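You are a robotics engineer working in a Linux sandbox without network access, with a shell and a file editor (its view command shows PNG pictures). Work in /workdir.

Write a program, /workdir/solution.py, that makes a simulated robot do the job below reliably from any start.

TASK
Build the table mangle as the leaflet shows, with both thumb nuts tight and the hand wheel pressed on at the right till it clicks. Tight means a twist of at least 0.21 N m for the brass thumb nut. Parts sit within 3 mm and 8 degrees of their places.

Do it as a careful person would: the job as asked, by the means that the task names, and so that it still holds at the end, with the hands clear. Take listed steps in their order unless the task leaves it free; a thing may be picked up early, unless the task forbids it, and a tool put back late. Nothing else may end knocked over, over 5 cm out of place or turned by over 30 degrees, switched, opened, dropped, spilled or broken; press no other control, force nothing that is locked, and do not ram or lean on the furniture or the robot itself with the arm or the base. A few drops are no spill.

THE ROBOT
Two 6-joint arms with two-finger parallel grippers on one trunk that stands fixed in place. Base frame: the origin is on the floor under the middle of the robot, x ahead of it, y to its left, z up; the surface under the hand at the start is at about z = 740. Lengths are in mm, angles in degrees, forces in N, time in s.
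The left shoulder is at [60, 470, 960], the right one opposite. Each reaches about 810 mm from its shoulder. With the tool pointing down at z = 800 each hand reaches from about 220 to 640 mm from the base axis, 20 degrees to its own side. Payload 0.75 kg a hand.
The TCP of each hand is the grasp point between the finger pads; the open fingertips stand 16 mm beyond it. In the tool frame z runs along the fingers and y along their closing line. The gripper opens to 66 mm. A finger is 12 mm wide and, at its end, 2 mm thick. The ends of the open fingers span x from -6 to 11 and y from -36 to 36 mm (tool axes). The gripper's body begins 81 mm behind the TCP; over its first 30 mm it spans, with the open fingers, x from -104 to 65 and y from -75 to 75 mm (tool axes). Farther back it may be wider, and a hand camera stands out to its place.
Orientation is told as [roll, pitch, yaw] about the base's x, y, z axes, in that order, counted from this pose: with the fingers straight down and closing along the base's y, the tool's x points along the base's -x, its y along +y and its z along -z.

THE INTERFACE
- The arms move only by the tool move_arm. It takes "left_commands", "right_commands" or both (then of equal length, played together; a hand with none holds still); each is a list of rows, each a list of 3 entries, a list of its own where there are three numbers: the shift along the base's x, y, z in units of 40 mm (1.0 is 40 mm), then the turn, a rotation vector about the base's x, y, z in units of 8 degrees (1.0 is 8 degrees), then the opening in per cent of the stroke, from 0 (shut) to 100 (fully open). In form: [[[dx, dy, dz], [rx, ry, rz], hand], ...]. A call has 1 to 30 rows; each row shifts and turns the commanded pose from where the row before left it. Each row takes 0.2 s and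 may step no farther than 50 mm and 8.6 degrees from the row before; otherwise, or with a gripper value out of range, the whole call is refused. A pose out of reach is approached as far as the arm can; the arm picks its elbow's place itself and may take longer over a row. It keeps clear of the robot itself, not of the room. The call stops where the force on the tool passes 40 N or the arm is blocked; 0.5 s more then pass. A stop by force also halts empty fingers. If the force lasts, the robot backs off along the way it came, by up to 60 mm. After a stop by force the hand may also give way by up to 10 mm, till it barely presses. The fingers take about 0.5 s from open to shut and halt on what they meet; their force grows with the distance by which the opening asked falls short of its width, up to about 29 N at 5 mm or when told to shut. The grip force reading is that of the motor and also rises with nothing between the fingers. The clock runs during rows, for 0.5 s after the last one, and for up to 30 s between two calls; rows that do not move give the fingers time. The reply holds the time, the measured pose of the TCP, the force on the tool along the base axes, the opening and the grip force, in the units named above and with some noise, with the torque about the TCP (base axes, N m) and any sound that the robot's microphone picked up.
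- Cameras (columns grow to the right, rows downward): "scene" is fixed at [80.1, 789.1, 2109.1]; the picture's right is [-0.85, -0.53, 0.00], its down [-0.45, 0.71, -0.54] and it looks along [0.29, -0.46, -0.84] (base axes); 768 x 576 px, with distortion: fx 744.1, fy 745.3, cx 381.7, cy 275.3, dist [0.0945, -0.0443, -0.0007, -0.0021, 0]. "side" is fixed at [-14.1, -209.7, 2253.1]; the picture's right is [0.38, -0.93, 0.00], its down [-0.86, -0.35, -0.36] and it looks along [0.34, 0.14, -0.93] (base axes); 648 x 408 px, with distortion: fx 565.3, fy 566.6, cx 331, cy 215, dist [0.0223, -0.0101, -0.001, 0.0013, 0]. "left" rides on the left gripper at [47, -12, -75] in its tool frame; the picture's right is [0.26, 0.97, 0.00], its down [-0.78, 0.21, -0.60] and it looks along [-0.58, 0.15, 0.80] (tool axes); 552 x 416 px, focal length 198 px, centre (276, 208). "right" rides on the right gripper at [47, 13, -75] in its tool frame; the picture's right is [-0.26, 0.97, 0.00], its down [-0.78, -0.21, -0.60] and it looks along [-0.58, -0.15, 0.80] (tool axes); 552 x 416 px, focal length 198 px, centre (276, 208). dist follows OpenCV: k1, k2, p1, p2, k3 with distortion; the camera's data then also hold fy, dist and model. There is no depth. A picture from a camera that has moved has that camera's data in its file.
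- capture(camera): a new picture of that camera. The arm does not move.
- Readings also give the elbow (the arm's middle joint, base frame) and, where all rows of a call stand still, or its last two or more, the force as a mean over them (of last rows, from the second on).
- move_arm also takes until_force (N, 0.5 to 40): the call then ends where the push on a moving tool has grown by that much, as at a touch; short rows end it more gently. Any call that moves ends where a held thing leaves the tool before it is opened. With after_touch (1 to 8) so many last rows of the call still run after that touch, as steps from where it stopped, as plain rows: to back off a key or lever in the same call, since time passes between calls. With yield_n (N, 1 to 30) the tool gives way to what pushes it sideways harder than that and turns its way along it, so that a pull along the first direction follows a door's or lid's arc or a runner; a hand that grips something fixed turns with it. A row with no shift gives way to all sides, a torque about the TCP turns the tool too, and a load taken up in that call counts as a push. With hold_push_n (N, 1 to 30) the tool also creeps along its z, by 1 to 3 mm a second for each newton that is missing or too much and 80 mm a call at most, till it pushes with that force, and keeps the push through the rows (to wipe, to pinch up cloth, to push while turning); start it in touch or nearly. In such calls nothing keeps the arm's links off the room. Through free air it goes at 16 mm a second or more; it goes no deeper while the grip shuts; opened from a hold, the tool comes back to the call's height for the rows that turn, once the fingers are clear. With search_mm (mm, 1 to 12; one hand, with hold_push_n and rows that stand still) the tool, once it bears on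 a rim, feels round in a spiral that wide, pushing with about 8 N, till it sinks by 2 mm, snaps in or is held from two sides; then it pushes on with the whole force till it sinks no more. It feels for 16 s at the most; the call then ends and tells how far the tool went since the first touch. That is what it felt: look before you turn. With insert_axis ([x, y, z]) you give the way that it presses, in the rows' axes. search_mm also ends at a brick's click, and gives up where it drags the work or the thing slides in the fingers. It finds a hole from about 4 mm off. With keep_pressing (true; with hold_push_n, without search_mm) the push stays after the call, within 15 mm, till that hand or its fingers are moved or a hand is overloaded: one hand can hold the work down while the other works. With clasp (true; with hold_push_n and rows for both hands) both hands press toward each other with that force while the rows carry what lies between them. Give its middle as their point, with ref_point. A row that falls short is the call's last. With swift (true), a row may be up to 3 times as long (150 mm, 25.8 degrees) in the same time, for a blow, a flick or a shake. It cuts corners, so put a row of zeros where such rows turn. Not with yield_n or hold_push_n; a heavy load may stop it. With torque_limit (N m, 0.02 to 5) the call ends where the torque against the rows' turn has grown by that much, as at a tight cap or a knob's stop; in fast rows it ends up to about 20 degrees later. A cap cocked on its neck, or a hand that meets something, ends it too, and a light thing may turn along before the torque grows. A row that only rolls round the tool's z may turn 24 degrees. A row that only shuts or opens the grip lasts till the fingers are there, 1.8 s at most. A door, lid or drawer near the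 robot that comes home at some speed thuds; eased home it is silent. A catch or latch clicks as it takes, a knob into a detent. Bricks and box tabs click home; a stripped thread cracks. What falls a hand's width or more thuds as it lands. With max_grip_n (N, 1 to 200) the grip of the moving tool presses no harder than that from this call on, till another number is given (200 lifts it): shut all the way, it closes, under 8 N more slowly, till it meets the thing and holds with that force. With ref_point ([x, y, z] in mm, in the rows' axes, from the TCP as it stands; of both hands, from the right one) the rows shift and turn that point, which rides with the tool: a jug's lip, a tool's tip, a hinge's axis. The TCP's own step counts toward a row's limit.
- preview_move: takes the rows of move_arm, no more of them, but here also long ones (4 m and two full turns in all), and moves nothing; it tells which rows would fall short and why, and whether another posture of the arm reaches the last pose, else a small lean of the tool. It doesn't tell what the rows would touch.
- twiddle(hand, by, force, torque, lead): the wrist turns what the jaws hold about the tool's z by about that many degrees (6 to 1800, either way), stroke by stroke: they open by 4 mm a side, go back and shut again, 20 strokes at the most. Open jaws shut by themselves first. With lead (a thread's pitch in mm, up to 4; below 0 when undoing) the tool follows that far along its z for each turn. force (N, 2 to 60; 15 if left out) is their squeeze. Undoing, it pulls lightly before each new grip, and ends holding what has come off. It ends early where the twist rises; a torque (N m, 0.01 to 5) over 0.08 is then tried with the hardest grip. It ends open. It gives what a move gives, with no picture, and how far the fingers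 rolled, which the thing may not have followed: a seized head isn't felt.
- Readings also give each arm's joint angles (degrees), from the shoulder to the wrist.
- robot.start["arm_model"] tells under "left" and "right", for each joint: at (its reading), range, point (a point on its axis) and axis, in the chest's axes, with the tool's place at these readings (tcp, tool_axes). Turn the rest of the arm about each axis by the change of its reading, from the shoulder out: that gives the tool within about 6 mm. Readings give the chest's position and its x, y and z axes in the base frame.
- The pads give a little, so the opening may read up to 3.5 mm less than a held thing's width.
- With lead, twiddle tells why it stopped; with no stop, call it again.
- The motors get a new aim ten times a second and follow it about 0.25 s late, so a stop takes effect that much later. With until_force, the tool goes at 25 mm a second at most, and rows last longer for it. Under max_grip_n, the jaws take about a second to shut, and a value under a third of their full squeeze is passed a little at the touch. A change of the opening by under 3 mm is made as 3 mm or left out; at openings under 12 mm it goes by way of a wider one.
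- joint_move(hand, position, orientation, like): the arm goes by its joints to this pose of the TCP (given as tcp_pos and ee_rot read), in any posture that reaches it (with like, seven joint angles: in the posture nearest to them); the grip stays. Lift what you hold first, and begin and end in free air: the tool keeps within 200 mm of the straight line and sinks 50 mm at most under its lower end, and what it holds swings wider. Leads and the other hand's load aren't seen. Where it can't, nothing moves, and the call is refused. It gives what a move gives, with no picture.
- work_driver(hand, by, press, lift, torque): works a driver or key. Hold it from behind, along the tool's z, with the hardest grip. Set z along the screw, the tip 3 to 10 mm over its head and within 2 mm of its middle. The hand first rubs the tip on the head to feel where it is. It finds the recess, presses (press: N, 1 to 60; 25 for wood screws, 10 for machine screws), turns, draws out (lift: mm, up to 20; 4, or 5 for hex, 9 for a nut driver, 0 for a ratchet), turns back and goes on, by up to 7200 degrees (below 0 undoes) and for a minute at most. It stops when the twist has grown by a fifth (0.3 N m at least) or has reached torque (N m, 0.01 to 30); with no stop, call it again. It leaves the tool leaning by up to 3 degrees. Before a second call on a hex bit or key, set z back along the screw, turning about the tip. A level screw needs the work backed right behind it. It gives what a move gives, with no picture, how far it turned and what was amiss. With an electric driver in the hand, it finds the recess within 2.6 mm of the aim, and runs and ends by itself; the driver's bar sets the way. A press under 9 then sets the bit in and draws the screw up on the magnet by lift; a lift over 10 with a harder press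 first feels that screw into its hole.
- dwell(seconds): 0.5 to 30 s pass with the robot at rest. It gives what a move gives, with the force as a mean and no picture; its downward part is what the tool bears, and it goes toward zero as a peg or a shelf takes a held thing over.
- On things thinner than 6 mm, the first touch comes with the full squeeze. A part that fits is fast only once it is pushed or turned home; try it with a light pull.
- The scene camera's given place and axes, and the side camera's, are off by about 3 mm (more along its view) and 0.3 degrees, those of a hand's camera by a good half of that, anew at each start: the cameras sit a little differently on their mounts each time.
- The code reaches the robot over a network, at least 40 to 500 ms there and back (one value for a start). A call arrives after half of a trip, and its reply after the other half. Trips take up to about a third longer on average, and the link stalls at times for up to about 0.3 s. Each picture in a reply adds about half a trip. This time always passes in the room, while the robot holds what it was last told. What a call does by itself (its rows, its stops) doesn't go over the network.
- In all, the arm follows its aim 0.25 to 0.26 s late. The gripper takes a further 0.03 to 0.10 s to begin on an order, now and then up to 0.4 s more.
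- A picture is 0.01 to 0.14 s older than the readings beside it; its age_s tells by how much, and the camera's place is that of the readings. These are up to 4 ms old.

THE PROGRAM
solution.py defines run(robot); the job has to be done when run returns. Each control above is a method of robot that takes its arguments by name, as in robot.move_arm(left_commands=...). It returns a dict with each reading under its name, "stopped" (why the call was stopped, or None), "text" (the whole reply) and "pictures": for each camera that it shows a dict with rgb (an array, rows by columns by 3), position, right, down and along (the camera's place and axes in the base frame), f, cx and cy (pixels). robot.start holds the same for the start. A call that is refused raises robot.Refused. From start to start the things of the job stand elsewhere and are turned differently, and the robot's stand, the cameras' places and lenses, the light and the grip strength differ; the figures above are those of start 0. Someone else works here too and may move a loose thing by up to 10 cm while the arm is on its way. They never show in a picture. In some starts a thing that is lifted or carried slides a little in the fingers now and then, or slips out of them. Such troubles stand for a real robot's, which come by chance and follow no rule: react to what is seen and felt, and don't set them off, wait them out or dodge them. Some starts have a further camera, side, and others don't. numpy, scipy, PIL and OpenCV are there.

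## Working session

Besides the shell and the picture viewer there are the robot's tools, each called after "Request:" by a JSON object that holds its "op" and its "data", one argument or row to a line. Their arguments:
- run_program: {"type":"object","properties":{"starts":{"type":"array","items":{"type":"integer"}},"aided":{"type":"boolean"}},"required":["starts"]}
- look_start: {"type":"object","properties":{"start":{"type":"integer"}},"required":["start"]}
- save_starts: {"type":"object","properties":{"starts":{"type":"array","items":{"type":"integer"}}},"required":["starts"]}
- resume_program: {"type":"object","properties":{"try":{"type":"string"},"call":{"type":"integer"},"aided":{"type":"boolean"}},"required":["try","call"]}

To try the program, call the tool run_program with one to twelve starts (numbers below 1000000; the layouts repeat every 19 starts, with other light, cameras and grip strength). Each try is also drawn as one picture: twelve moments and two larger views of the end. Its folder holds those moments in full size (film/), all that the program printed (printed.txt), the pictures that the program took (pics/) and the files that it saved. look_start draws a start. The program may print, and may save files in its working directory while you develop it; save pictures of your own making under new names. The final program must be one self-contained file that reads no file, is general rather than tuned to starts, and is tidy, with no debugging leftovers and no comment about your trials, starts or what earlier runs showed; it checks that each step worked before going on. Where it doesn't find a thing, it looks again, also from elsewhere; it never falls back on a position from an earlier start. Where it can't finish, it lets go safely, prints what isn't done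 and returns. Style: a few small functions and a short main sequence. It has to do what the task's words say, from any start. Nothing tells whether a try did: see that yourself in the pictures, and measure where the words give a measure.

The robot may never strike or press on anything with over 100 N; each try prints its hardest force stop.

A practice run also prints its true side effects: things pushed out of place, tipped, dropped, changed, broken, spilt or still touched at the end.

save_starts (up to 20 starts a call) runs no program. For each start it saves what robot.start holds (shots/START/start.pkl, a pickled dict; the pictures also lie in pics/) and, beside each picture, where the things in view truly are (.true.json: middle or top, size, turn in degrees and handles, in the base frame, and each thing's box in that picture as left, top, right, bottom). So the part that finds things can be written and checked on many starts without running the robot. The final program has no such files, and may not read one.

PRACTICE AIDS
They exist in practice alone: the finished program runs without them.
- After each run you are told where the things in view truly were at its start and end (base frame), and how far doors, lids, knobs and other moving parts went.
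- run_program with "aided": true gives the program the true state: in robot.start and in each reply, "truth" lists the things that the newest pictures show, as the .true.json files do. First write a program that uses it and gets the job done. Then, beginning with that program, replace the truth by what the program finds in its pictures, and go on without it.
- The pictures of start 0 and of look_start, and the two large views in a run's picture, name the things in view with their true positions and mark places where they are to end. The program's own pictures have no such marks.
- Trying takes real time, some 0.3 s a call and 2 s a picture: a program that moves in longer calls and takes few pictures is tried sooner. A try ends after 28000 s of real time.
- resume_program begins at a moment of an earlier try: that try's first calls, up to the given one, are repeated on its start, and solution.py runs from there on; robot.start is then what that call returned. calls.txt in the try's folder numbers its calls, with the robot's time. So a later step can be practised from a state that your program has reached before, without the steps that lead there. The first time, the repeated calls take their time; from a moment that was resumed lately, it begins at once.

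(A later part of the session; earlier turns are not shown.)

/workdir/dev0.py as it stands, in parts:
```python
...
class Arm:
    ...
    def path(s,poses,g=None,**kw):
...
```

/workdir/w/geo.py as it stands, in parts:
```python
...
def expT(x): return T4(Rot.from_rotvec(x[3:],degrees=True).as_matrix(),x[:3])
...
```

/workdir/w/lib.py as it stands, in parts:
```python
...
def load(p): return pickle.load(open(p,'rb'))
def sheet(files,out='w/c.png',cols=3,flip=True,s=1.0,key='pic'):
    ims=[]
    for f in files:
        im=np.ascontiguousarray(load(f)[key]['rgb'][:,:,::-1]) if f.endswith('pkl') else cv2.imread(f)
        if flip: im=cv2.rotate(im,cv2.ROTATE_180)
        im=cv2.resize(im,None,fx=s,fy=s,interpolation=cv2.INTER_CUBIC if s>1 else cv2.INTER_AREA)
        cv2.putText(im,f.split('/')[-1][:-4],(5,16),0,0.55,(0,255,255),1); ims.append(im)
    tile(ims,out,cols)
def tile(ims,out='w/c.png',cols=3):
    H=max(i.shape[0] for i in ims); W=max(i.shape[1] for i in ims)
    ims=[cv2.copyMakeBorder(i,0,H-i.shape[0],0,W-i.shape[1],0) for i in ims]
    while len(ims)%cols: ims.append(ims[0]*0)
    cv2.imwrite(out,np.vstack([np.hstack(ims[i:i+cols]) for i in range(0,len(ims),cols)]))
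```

Request:
{"op": "run_program", "data": {
  "starts": [2]
}}

```text
start 2: the program ran to its end; ended at 119 s after 124 calls; force stops 0; side effects: none; picture: runs/007_start2/film.png
truly, at the start (base frame, mm): drip pan middle [432.0, -233.0, 752.0], turned -96.0 degrees; wooden bearing middle [454.0, 224.0, 753.0], turned -104.0 degrees; pressure block middle [362.0, 75.0, 754.0], turned -111.0 degrees; rubber buffer middle [465.0, -19.0, 752.0], turned -100.0 degrees; wooden bearing middle [424.0, 84.0, 753.0], turned -110.0 degrees; pressure block middle [376.0, 20.0, 754.0], turned -120.0 degrees; rubber buffer middle [407.0, -96.0, 752.0], turned -81.0 degrees; grey roller middle [688.0, 433.0, 768.0], turned 163.0 degrees; cream roller middle [612.0, 472.0, 768.0], turned -17.0 degrees; top bar middle [505.0, 404.0, 753.0], turned -85.0 degrees; feed board middle [386.0, 424.0, 746.0], turned -99.0 degrees; brass thumb nut middle [539.0, -129.0, 748.0], turned -105.0 degrees; brass thumb nut middle [543.0, -191.0, 748.0], turned -85.0 degrees; hand wheel middle [631.0, -172.0, 757.0], turned -84.0 degrees
truly, at the end (base frame, mm): drip pan middle [432.0, -233.0, 752.0], turned -96.0 degrees; wooden bearing middle [454.0, 224.0, 753.0], turned -104.0 degrees; pressure block middle [362.0, 75.0, 754.0], turned -111.0 degrees; rubber buffer middle [465.0, -19.0, 752.0], turned -100.0 degrees; wooden bearing middle [424.0, 84.0, 753.0], turned -110.0 degrees; pressure block middle [376.0, 20.0, 754.0], turned -120.0 degrees; rubber buffer middle [407.0, -96.0, 752.0], turned -81.0 degrees; grey roller middle [688.0, 433.0, 768.0], turned 163.0 degrees; cream roller middle [612.0, 472.0, 768.0], turned -17.0 degrees; top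 bar middle [505.0, 404.0, 753.0], turned -85.0 degrees; feed board middle [386.0, 424.0, 746.0], turned -99.0 degrees; brass thumb nut middle [539.0, -129.0, 748.0], turned -105.0 degrees; brass thumb nut middle [543.0, -191.0, 748.0], turned -85.0 degrees; hand wheel middle [631.0, -172.0, 757.0], turned -84.0 degrees; mangle leaflet middle [871.0, -124.0, 873.0], turned -83.0 degrees
```

```bash
cd /workdir; grep -v '^$' runs/007_start2/printed.txt | tail -2; python3 -c "
import sys; sys.path.insert(0,'w')
from lib import *
sheet([f'runs/007_start2/{k}.pkl' for k in 'c1 c4 c8 c12 c20 c25 g100 g50 g0'.split()],cols=3,s=1.1)
"
```

```text
c33 left 119.2 err [-1.7  0.4  2.8] [10.6, -41.8, -68.6] F [-0.4, -0.1, 0.5] 66.0 [53.6, 18.2, 0.0, 91.2, -0.9, 27.8, -10.3]
80.25237822532654 
```

View /workdir/w/c.png

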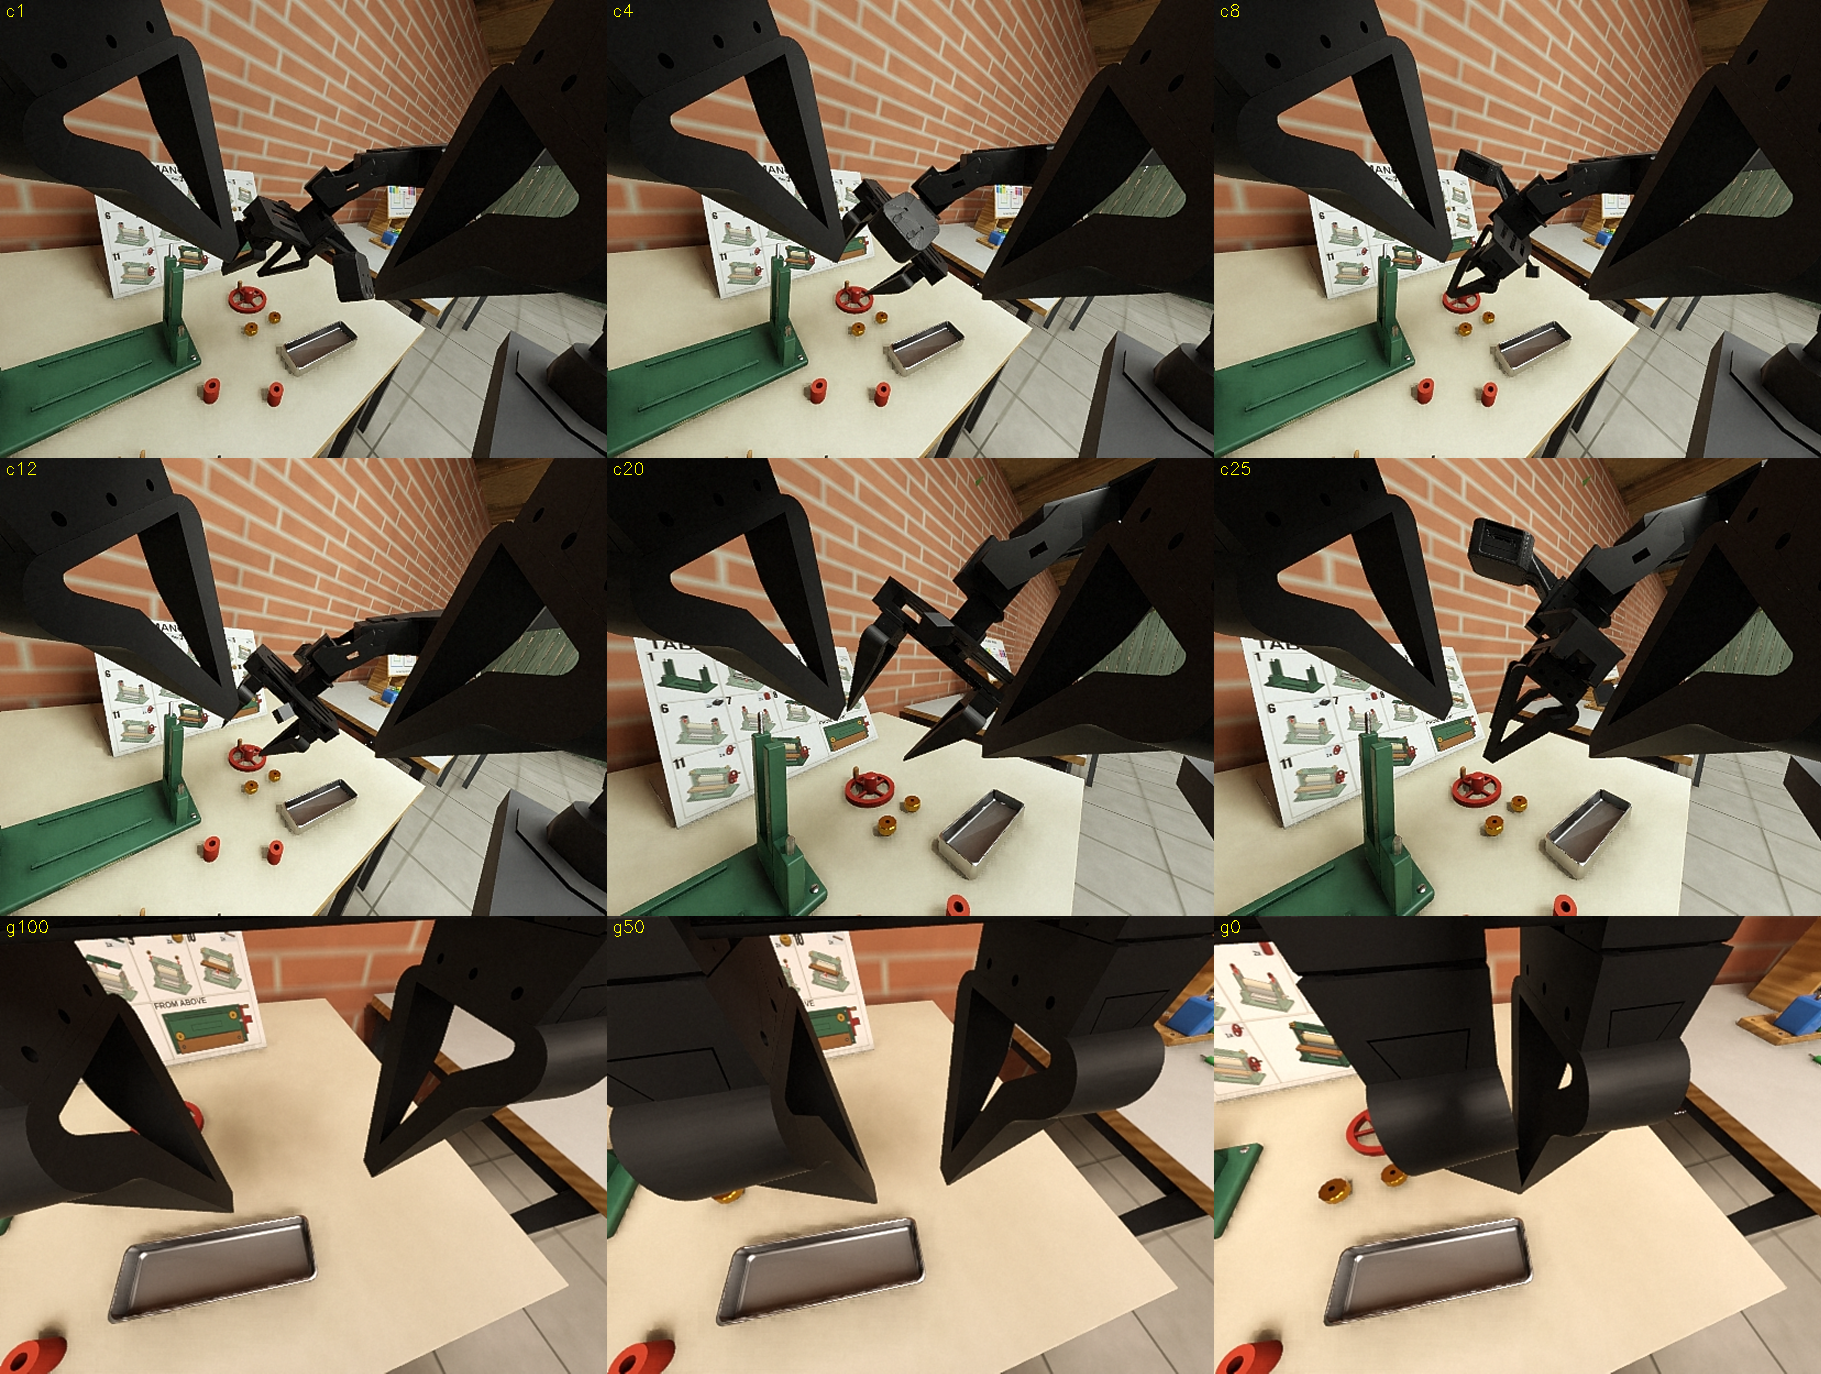

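```bash
cd /workdir; cat >> w/lib.py <<'E'
CAL2={'left':([.44,.11,-.03,.39,-1.43,1.1],[0,0,0,.38,.17,0],[-.4,-.68,2.12,0,0,0]),'right':([.13,.46,-.39,-1.88,1.25,3.38],[0,0,0,.23,0,0],[-.1,.83,-2.99,-.1,.19,.16])}
def true_tool(h,r):
    from kin import fk; from geo import T4
    return T4(*fk(h,np.delete(r[h+'_joint angles'],2)+CAL2[h][0])[1::-1])
def true_cam(o):
    from kin import fk; from geo import T4,Cam,inv,expT
    h=o['hand']; cam=Cam(o['pic']); T=T4(*fk(h,o['r'][h+'_joint angles'])[1::-1]); cam.C=inv(T)@cam.T@expT(np.array(CAL2[h][2])); cam.T=true_tool(h,o['r'])@cam.C; return cam
E
cat > w/carve.py <<'E'
import sys; sys.path.insert(0,'/workdir/w')
from fitframe import *
xs,ys,zs=np.arange(-130,90,1.5),np.arange(-90,91,1.5),np.arange(-230,30,1.5)
P=np.stack(np.meshgrid(xs,ys,zs,indexing='ij'),-1).reshape(-1,3).astype(np.float32); votes=np.zeros(len(P),np.uint8)
for k in range(34):
    o=load(f'runs/007_start2/c{k}.pkl'); cam=true_cam(o); T=inv(cam.T)@true_tool('right',o['r'])
    F=cam.F; br=((F.max(2)>85)&((F[...,0]-F[...,2]>14)|(F.min(2)>150))).astype(np.uint8)
    i=np.where(votes<2)[0]; Pc=ap(T,P[i]); u=np.round(cam.px(Pc)).astype(int); k_=(Pc[:,2]>10)&(u>=0).all(1)&(u<[552,416]).all(1)
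    votes[i[k_]]+=br[u[k_,1],u[k_,0]]
Vx=(votes<2).reshape(len(xs),len(ys),len(zs)); np.save('w/vox.npy',Vx)
def show(A,h,v,t):
    im=cv2.cvtColor(cv2.resize((255-np.clip(A.T*4+60*(A.T>0),0,255)).astype(np.uint8),None,fx=4.5,fy=4.5,interpolation=cv2.INTER_NEAREST),cv2.COLOR_GRAY2BGR)
    for a in range(-240,100,20):
        x=int((a-h[0])*3+2); y=int((a-v[0])*3+2); cv2.line(im,(x,0),(x,2000),(0,160,255),1); cv2.line(im,(0,y),(2000,y),(0,160,255),1); cv2.putText(im,str(a),(x,12),0,.4,(0,0,255),1); cv2.putText(im,str(a),(0,y),0,.4,(0,0,255),1)
    cv2.putText(im,t,(40,40),0,.7,(255,0,0),2); return im
tile([show(Vx.sum(1),xs,zs,'x-z'),show(Vx.sum(0),ys,zs,'y-z'),show(Vx[:,:,zs>-112].sum(2),xs,ys,'x-y')])
for z in (16,13,10,5,0,-5,-10,-20,-30,-35,-40,-45,-50,-55,-60,-65,-70,-75,-80,-85):
    A=Vx[:,:,np.argmin(abs(zs-z))]; o=[]
    for m in (ys>28,ys<-28):
        a,b=np.where(A&m[None]&(abs(xs)<42)[:,None]); o+=[(xs[a].min(),xs[a].max(),abs(ys[b]).min(),abs(ys[b]).max())] if len(a) else []
    print(z,np.array(o).tolist())
E
python3 w/carve.py
```

```text
16 []
13 []
10 [[-1.0, 6.5, 34.5, 36.0], [-1.0, 8.0, 34.5, 36.0]]
5 [[-2.5, 8.0, 34.5, 39.0], [-2.5, 9.5, 33.0, 37.5]]
0 [[-5.5, 9.5, 34.5, 42.0], [-5.5, 11.0, 34.5, 40.5]]
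-5 [[-8.5, 12.5, 34.5, 43.5], [-8.5, 12.5, 34.5, 43.5]]
-10 [[-11.5, 12.5, 36.0, 46.5], [-10.0, 12.5, 34.5, 45.0]]
-20 [[-14.5, 15.5, 36.0, 51.0], [-13.0, 17.0, 36.0, 49.5]]
-30 [[-19.0, 17.0, 39.0, 54.0], [-17.5, 17.0, 36.0, 54.0]]
-35 [[-20.5, 18.5, 39.0, 55.5], [-19.0, 20.0, 37.5, 55.5]]
-40 [[-22.0, 20.0, 39.0, 57.0], [-20.5, 23.0, 37.5, 57.0]]
-45 [[-23.5, 26.0, 39.0, 58.5], [-23.5, 26.0, 37.5, 57.0]]
-50 [[-25.0, 27.5, 40.5, 58.5], [-25.0, 27.5, 39.0, 57.0]]
-55 [[-26.5, 27.5, 40.5, 57.0], [-25.0, 26.0, 40.5, 58.5]]
-60 [[-22.0, 20.0, 39.0, 60.0], [-20.5, 21.5, 37.5, 58.5]]
-65 [[-20.5, 21.5, 37.5, 61.5], [-19.0, 21.5, 37.5, 61.5]]
-70 [[-22.0, 21.5, 36.0, 64.5], [-20.5, 23.0, 36.0, 61.5]]
-75 [[-20.5, 23.0, 28.5, 73.5], [-20.5, 21.5, 28.5, 72.0]]
-80 [[-23.5, 26.0, 28.5, 73.5], [-26.5, 23.0, 28.5, 73.5]]
-85 [[-31.0, 26.0, 28.5, 75.0], [-17.5, 29.0, 28.5, 73.5]]
```

View /workdir/w/c.png

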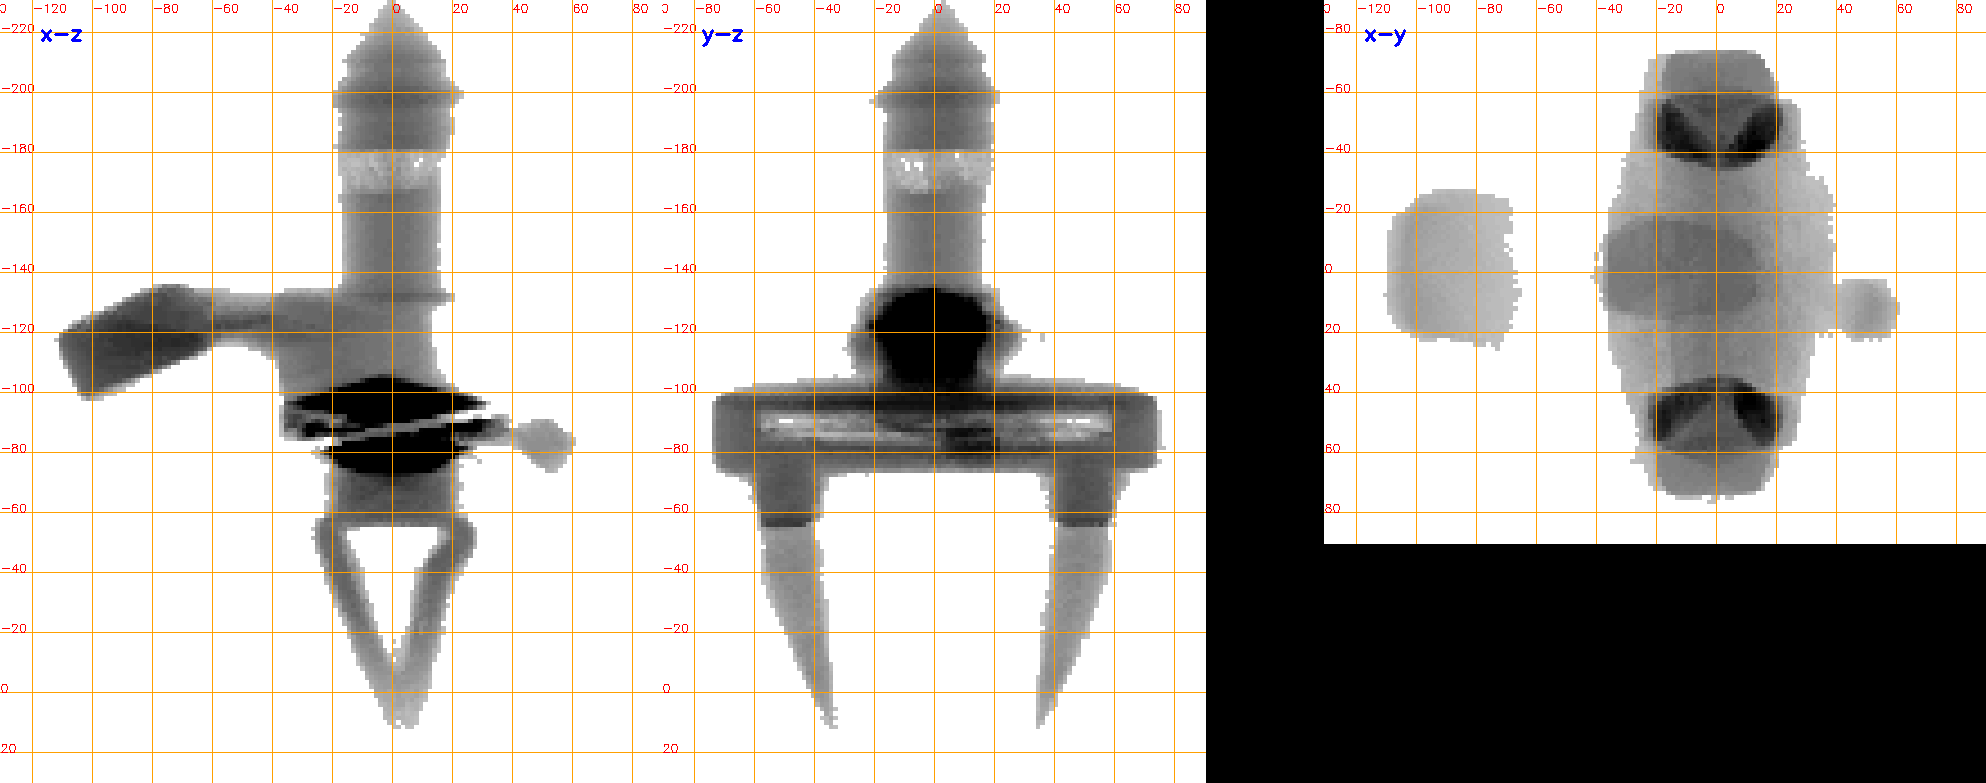

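```bash
cd /workdir; ls -la . w runs; cat dev0.py
```

```text
.:
total 44
drwxr-xr-x  8 agent agent 4096 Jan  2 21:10 .
drwxr-xr-x 22 root  root  4096 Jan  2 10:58 ..
drwxr-xr-x  2 agent agent 4096 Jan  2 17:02 __pycache__
-rw-r--r--  1 agent agent 4796 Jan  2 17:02 dev0.py
drwxr-xr-x  2 agent agent 4096 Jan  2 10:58 pics
drwxr-xr-x  8 agent agent 4096 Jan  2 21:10 runs
drwxr-xr-x 21 agent agent 4096 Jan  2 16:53 shots
-rw-r--r--  1 agent agent  613 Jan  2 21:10 solution.py
drwxr-xr-x  3 agent agent 4096 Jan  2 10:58 start0
drwxr-xr-x  3 agent agent 4096 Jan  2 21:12 w

runs:
total 32
drwxr-xr-x 8 agent agent 4096 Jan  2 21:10 .
drwxr-xr-x 8 agent agent 4096 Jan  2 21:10 ..
drwxr-xr-x 3 agent agent 4096 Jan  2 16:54 002_start2
drwxr-xr-x 4 agent agent 4096 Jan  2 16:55 003_start2
drwxr-xr-x 4 agent agent 4096 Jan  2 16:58 004_start2
drwxr-xr-x 4 agent agent 4096 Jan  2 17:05 005_start2
drwxr-xr-x 4 agent agent 4096 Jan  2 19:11 006_start2
drwxr-xr-x 4 agent agent 4096 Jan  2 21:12 007_start2

w:
total 125056
drwxr-xr-x 3 agent agent     4096 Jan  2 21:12 .
drwxr-xr-x 8 agent agent     4096 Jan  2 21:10 ..
drwxr-xr-x 2 agent agent     4096 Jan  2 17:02 __pycache__
-rw-r--r-- 1 agent agent     1650 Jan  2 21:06 allframes.py
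-rw-r--r-- 1 agent agent   284358 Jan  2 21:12 c.png
-rw-r--r-- 1 agent agent  4438287 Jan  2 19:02 c2.png
-rw-r--r-- 1 agent agent     1634 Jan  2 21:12 carve.py
-rw-r--r-- 1 agent agent 44165150 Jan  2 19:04 ff.pkl
-rw-r--r-- 1 agent agent 66252761 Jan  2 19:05 ff2.pkl
-rw-r--r-- 1 agent agent     1095 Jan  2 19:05 ff2.py
-rw-r--r-- 1 agent agent  1068592 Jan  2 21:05 ff3.pkl
-rw-r--r-- 1 agent agent     1224 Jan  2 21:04 ff3.py
-rw-r--r-- 1 agent agent     3702 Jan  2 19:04 fitframe.py
-rw-r--r-- 1 agent agent     2845 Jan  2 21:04 fm_l.png
-rw-r--r-- 1 agent agent     2741 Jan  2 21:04 fm_r.png
-rw-r--r-- 1 agent agent     1186 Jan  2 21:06 frames.pkl
-rw-r--r-- 1 agent agent     4826 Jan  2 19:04 geo.py
-rw-r--r-- 1 agent agent     1807 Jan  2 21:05 kc.py
-rw-r--r-- 1 agent agent     1563 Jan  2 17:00 kin.py
-rw-r--r-- 1 agent agent     2313 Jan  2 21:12 lib.py
-rw-r--r-- 1 agent agent  2668063 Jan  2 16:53 m0.png
-rw-r--r-- 1 agent agent  2844098 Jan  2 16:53 m1.png
-rw-r--r-- 1 agent agent  2692049 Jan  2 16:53 m2.png
-rw-r--r-- 1 agent agent   455869 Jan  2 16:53 m3.png
-rw-r--r-- 1 agent agent      859 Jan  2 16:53 tab.py
-rw-r--r-- 1 agent agent  3095066 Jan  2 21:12 vox.npy
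import numpy as np, time, pickle, cv2, os, sys
sys.path.insert(0,'/workdir/w')
from kin import *
np.set_printoptions(precision=1,suppress=True,linewidth=200)
def pose(r,h):
    return np.array(r[h+'_tcp_pos']), rpy(*r[h+'_ee_rot'])
def camtool(h):
    s=SG[h]; R=np.array([[-.256*s,.9667,0],[-.775,-.205*s,-.597],[-.577,-.153*s,.802]]).T; u,_,v=np.linalg.svd(R)
    return np.array([47,11.7*s,-76]),u@v
HAND=np.array([[x,y,z] for x,y,z in [(-6,36,16),(11,36,16),(-6,-36,16),(11,-36,16),(0,0,16),(-20,60,-40),(20,60,-40),(-20,-60,-40),(20,-60,-40),(0,0,-40)]]+[[x,y,-81] for x in(-104,-30,30,65) for y in (-75,0,75) if abs(x)<40 or y==0]+[[-104,25,-120],[-104,-25,-120]],float)
def clear(p,R,m=15):
    P=p+HAND@R.T
    if P[:,2].min()<783: return False
    for y0 in (8,192):
        if ((P[:,0]>530-m)&(P[:,0]<640+m)&(abs(P[:,1]-y0)<15+m+18)&(P[:,2]<935+m)).any(): return False
    if ((P[:,1]<130)&(P[:,2]<1060)&(P[:,0]>758+(76-P[:,1])*.13+(P[:,2]-740)*.45-35)).any(): return False
    return True
def view(h,C,T):
    C,T=np.array(C,float),np.array(T,float)
    for k in np.arange(0,100,8.):
        for off in ([0,0,0],[-.5,-.5*SG[h],0],[-.5,0,.5]):
            v=view1(h,C+k*(C-T)/np.linalg.norm(C-T)+k*np.array(off),T)
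            if v: return v
def view1(h,C,T,prefer=0):
    C=np.array(C,float); a=np.array(T)-C; a/=np.linalg.norm(a); pc,Rc=camtool(h); best=None
    e=np.cross(a,[0.01,0.02,1]); e/=np.linalg.norm(e); f=np.cross(a,e)
    for r in range(-180,180,5):
        R=np.c_[e,f,a]@rz(r)@Rc.T; p=C-R@pc; q=ik(h,p,R)
        if ok(q) and clear(p,R):
            c=abs(q[5]-prefer)*.2+abs(q[3])*.5-min(q[4],50)-min(q[2],50)
            if best is None or c<best[0]: best=(c,p,R,q)
    return best and best[1:]
class Arm:
    def __init__(s,robot,h):
        s.robot,s.h=robot,h; s.r=robot.start; s.p,s.R=pose(s.r,h); s.g=100
    def path(s,poses,g=None,**kw):
        g=s.g if g is None else g; rows=[]; p0,R0_=s.p,s.R
        for p,R in poses:
            rv=Rot.from_matrix(R@R0_.T).as_rotvec(degrees=True); d=p-p0
            n=int(max(1,np.ceil(np.linalg.norm(d)/45),np.ceil(np.linalg.norm(rv)/8.2)))
            rows+=[[list(map(float,d/n/40)),list(map(float,rv/n/8)),g]]*n; p0,R0_=p,R
        while rows:
            s.r=s.robot.move_arm(**{s.h+'_commands':rows[:30]},**kw); rows=rows[30:]
            if s.r['stopped']: print('STOP',s.r['text']); break
        s.p,s.R,s.g=p,R,g
        return s.r
    def go(s,p=None,R=None,g=None,**kw):
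        return s.path([(s.p if p is None else np.array(p,float),s.R if R is None else R)],g,**kw)
    def jgo(s,p,R):
        a,b=ik(s.h,s.p,s.R),ik(s.h,p,R); n=int(abs(b-a).max()/6)+1
        s.path([fk(s.h,a+(b-a)*k/n)[:2] for k in range(1,n+1)])
    def safe(s,p,R):
        a,b=ik(s.h,s.p,s.R),ik(s.h,p,R)
        for lift in (0,8,16,24,32):
            qs=[a+(b-a)*t-np.array([0,lift,0,0,0,0])*min(1,4*t,4-4*t) for t in np.linspace(0,1,21)]
            if all(clear(*fk(s.h,q)[:2],m=8) for q in qs[1:-1]): break
        else: print('no path'); return False
        s.path([fk(s.h,q)[:2] for q in qs[1:]]); return True
    def show(s,tag=''):
        r,h=s.r,s.h
        print(tag,h,r['t'],'err',r[h+'_tcp_pos']-s.p,r[h+'_ee_rot'],'F',r[h+'_ft_force'],r[h+'_grip_width'],r[h+'_joint angles'])
    def snap(s,tag,fixed=()):
        s.r=s.robot.dwell(seconds=0.5)
        pic=s.robot.capture(camera=s.h)['pictures'][s.h]
        o={'pic':pic,'r':{k:v for k,v in s.r.items() if k!='truth'},'hand':s.h,'cmd':(s.p,s.R)}
        for f in fixed: o[f]=s.robot.capture(camera=f)['pictures'][f]
        pickle.dump(o,open(f'{tag}.pkl','wb'))
        s.show(tag)
VR=[((640,-60,990),(830,-50,900)),((660,-150,960),(850,-130,920)),((680,-230,960),(860,-230,920)),((660,-150,880),(810,-130,820)),((680,-230,880),(810,-230,810)),
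 ((520,-140,980),(590,0,860)),((560,-170,900),(590,0,850)),((480,-90,880),(590,10,830)),((440,-20,870),(590,30,830)),((450,0,1000),(590,30,850)),((530,-10,1060),(590,10,850)),((520,-60,1020),(590,10,880)),
 ((470,-170,880),(540,-160,745)),((560,-170,880),(631,-172,755)),((380,-230,900),(432,-233,750)),((350,-60,880),(420,-60,750)),((330,30,875),(376,40,750)),((400,30,880),(376,40,750))]
VL=[((430,100,1050),(587,100,800)),((520,100,1080),(587,100,800)),((540,200,1060),(590,190,850)),((560,360,960),(590,190,850)),((560,370,880),(590,190,830)),((440,230,900),(590,190,840)),((440,100,880),(590,100,830)),((470,280,1000),(590,190,870)),
 ((370,84,875),(424,84,750)),((400,224,875),(454,224,750)),((440,290,875),(454,224,750)),((440,400,900),(505,404,750)),((330,424,900),(386,424,745)),((570,450,930),(650,450,765)),((620,330,900),(660,400,765)),((620,560,900),(660,480,765))]
if __name__=='__main__':
    for h,V in (('right',VR),('left',VL)):
        for C,T in V:
            v=view(h,C,T); print(h,C,v and v[2])
```

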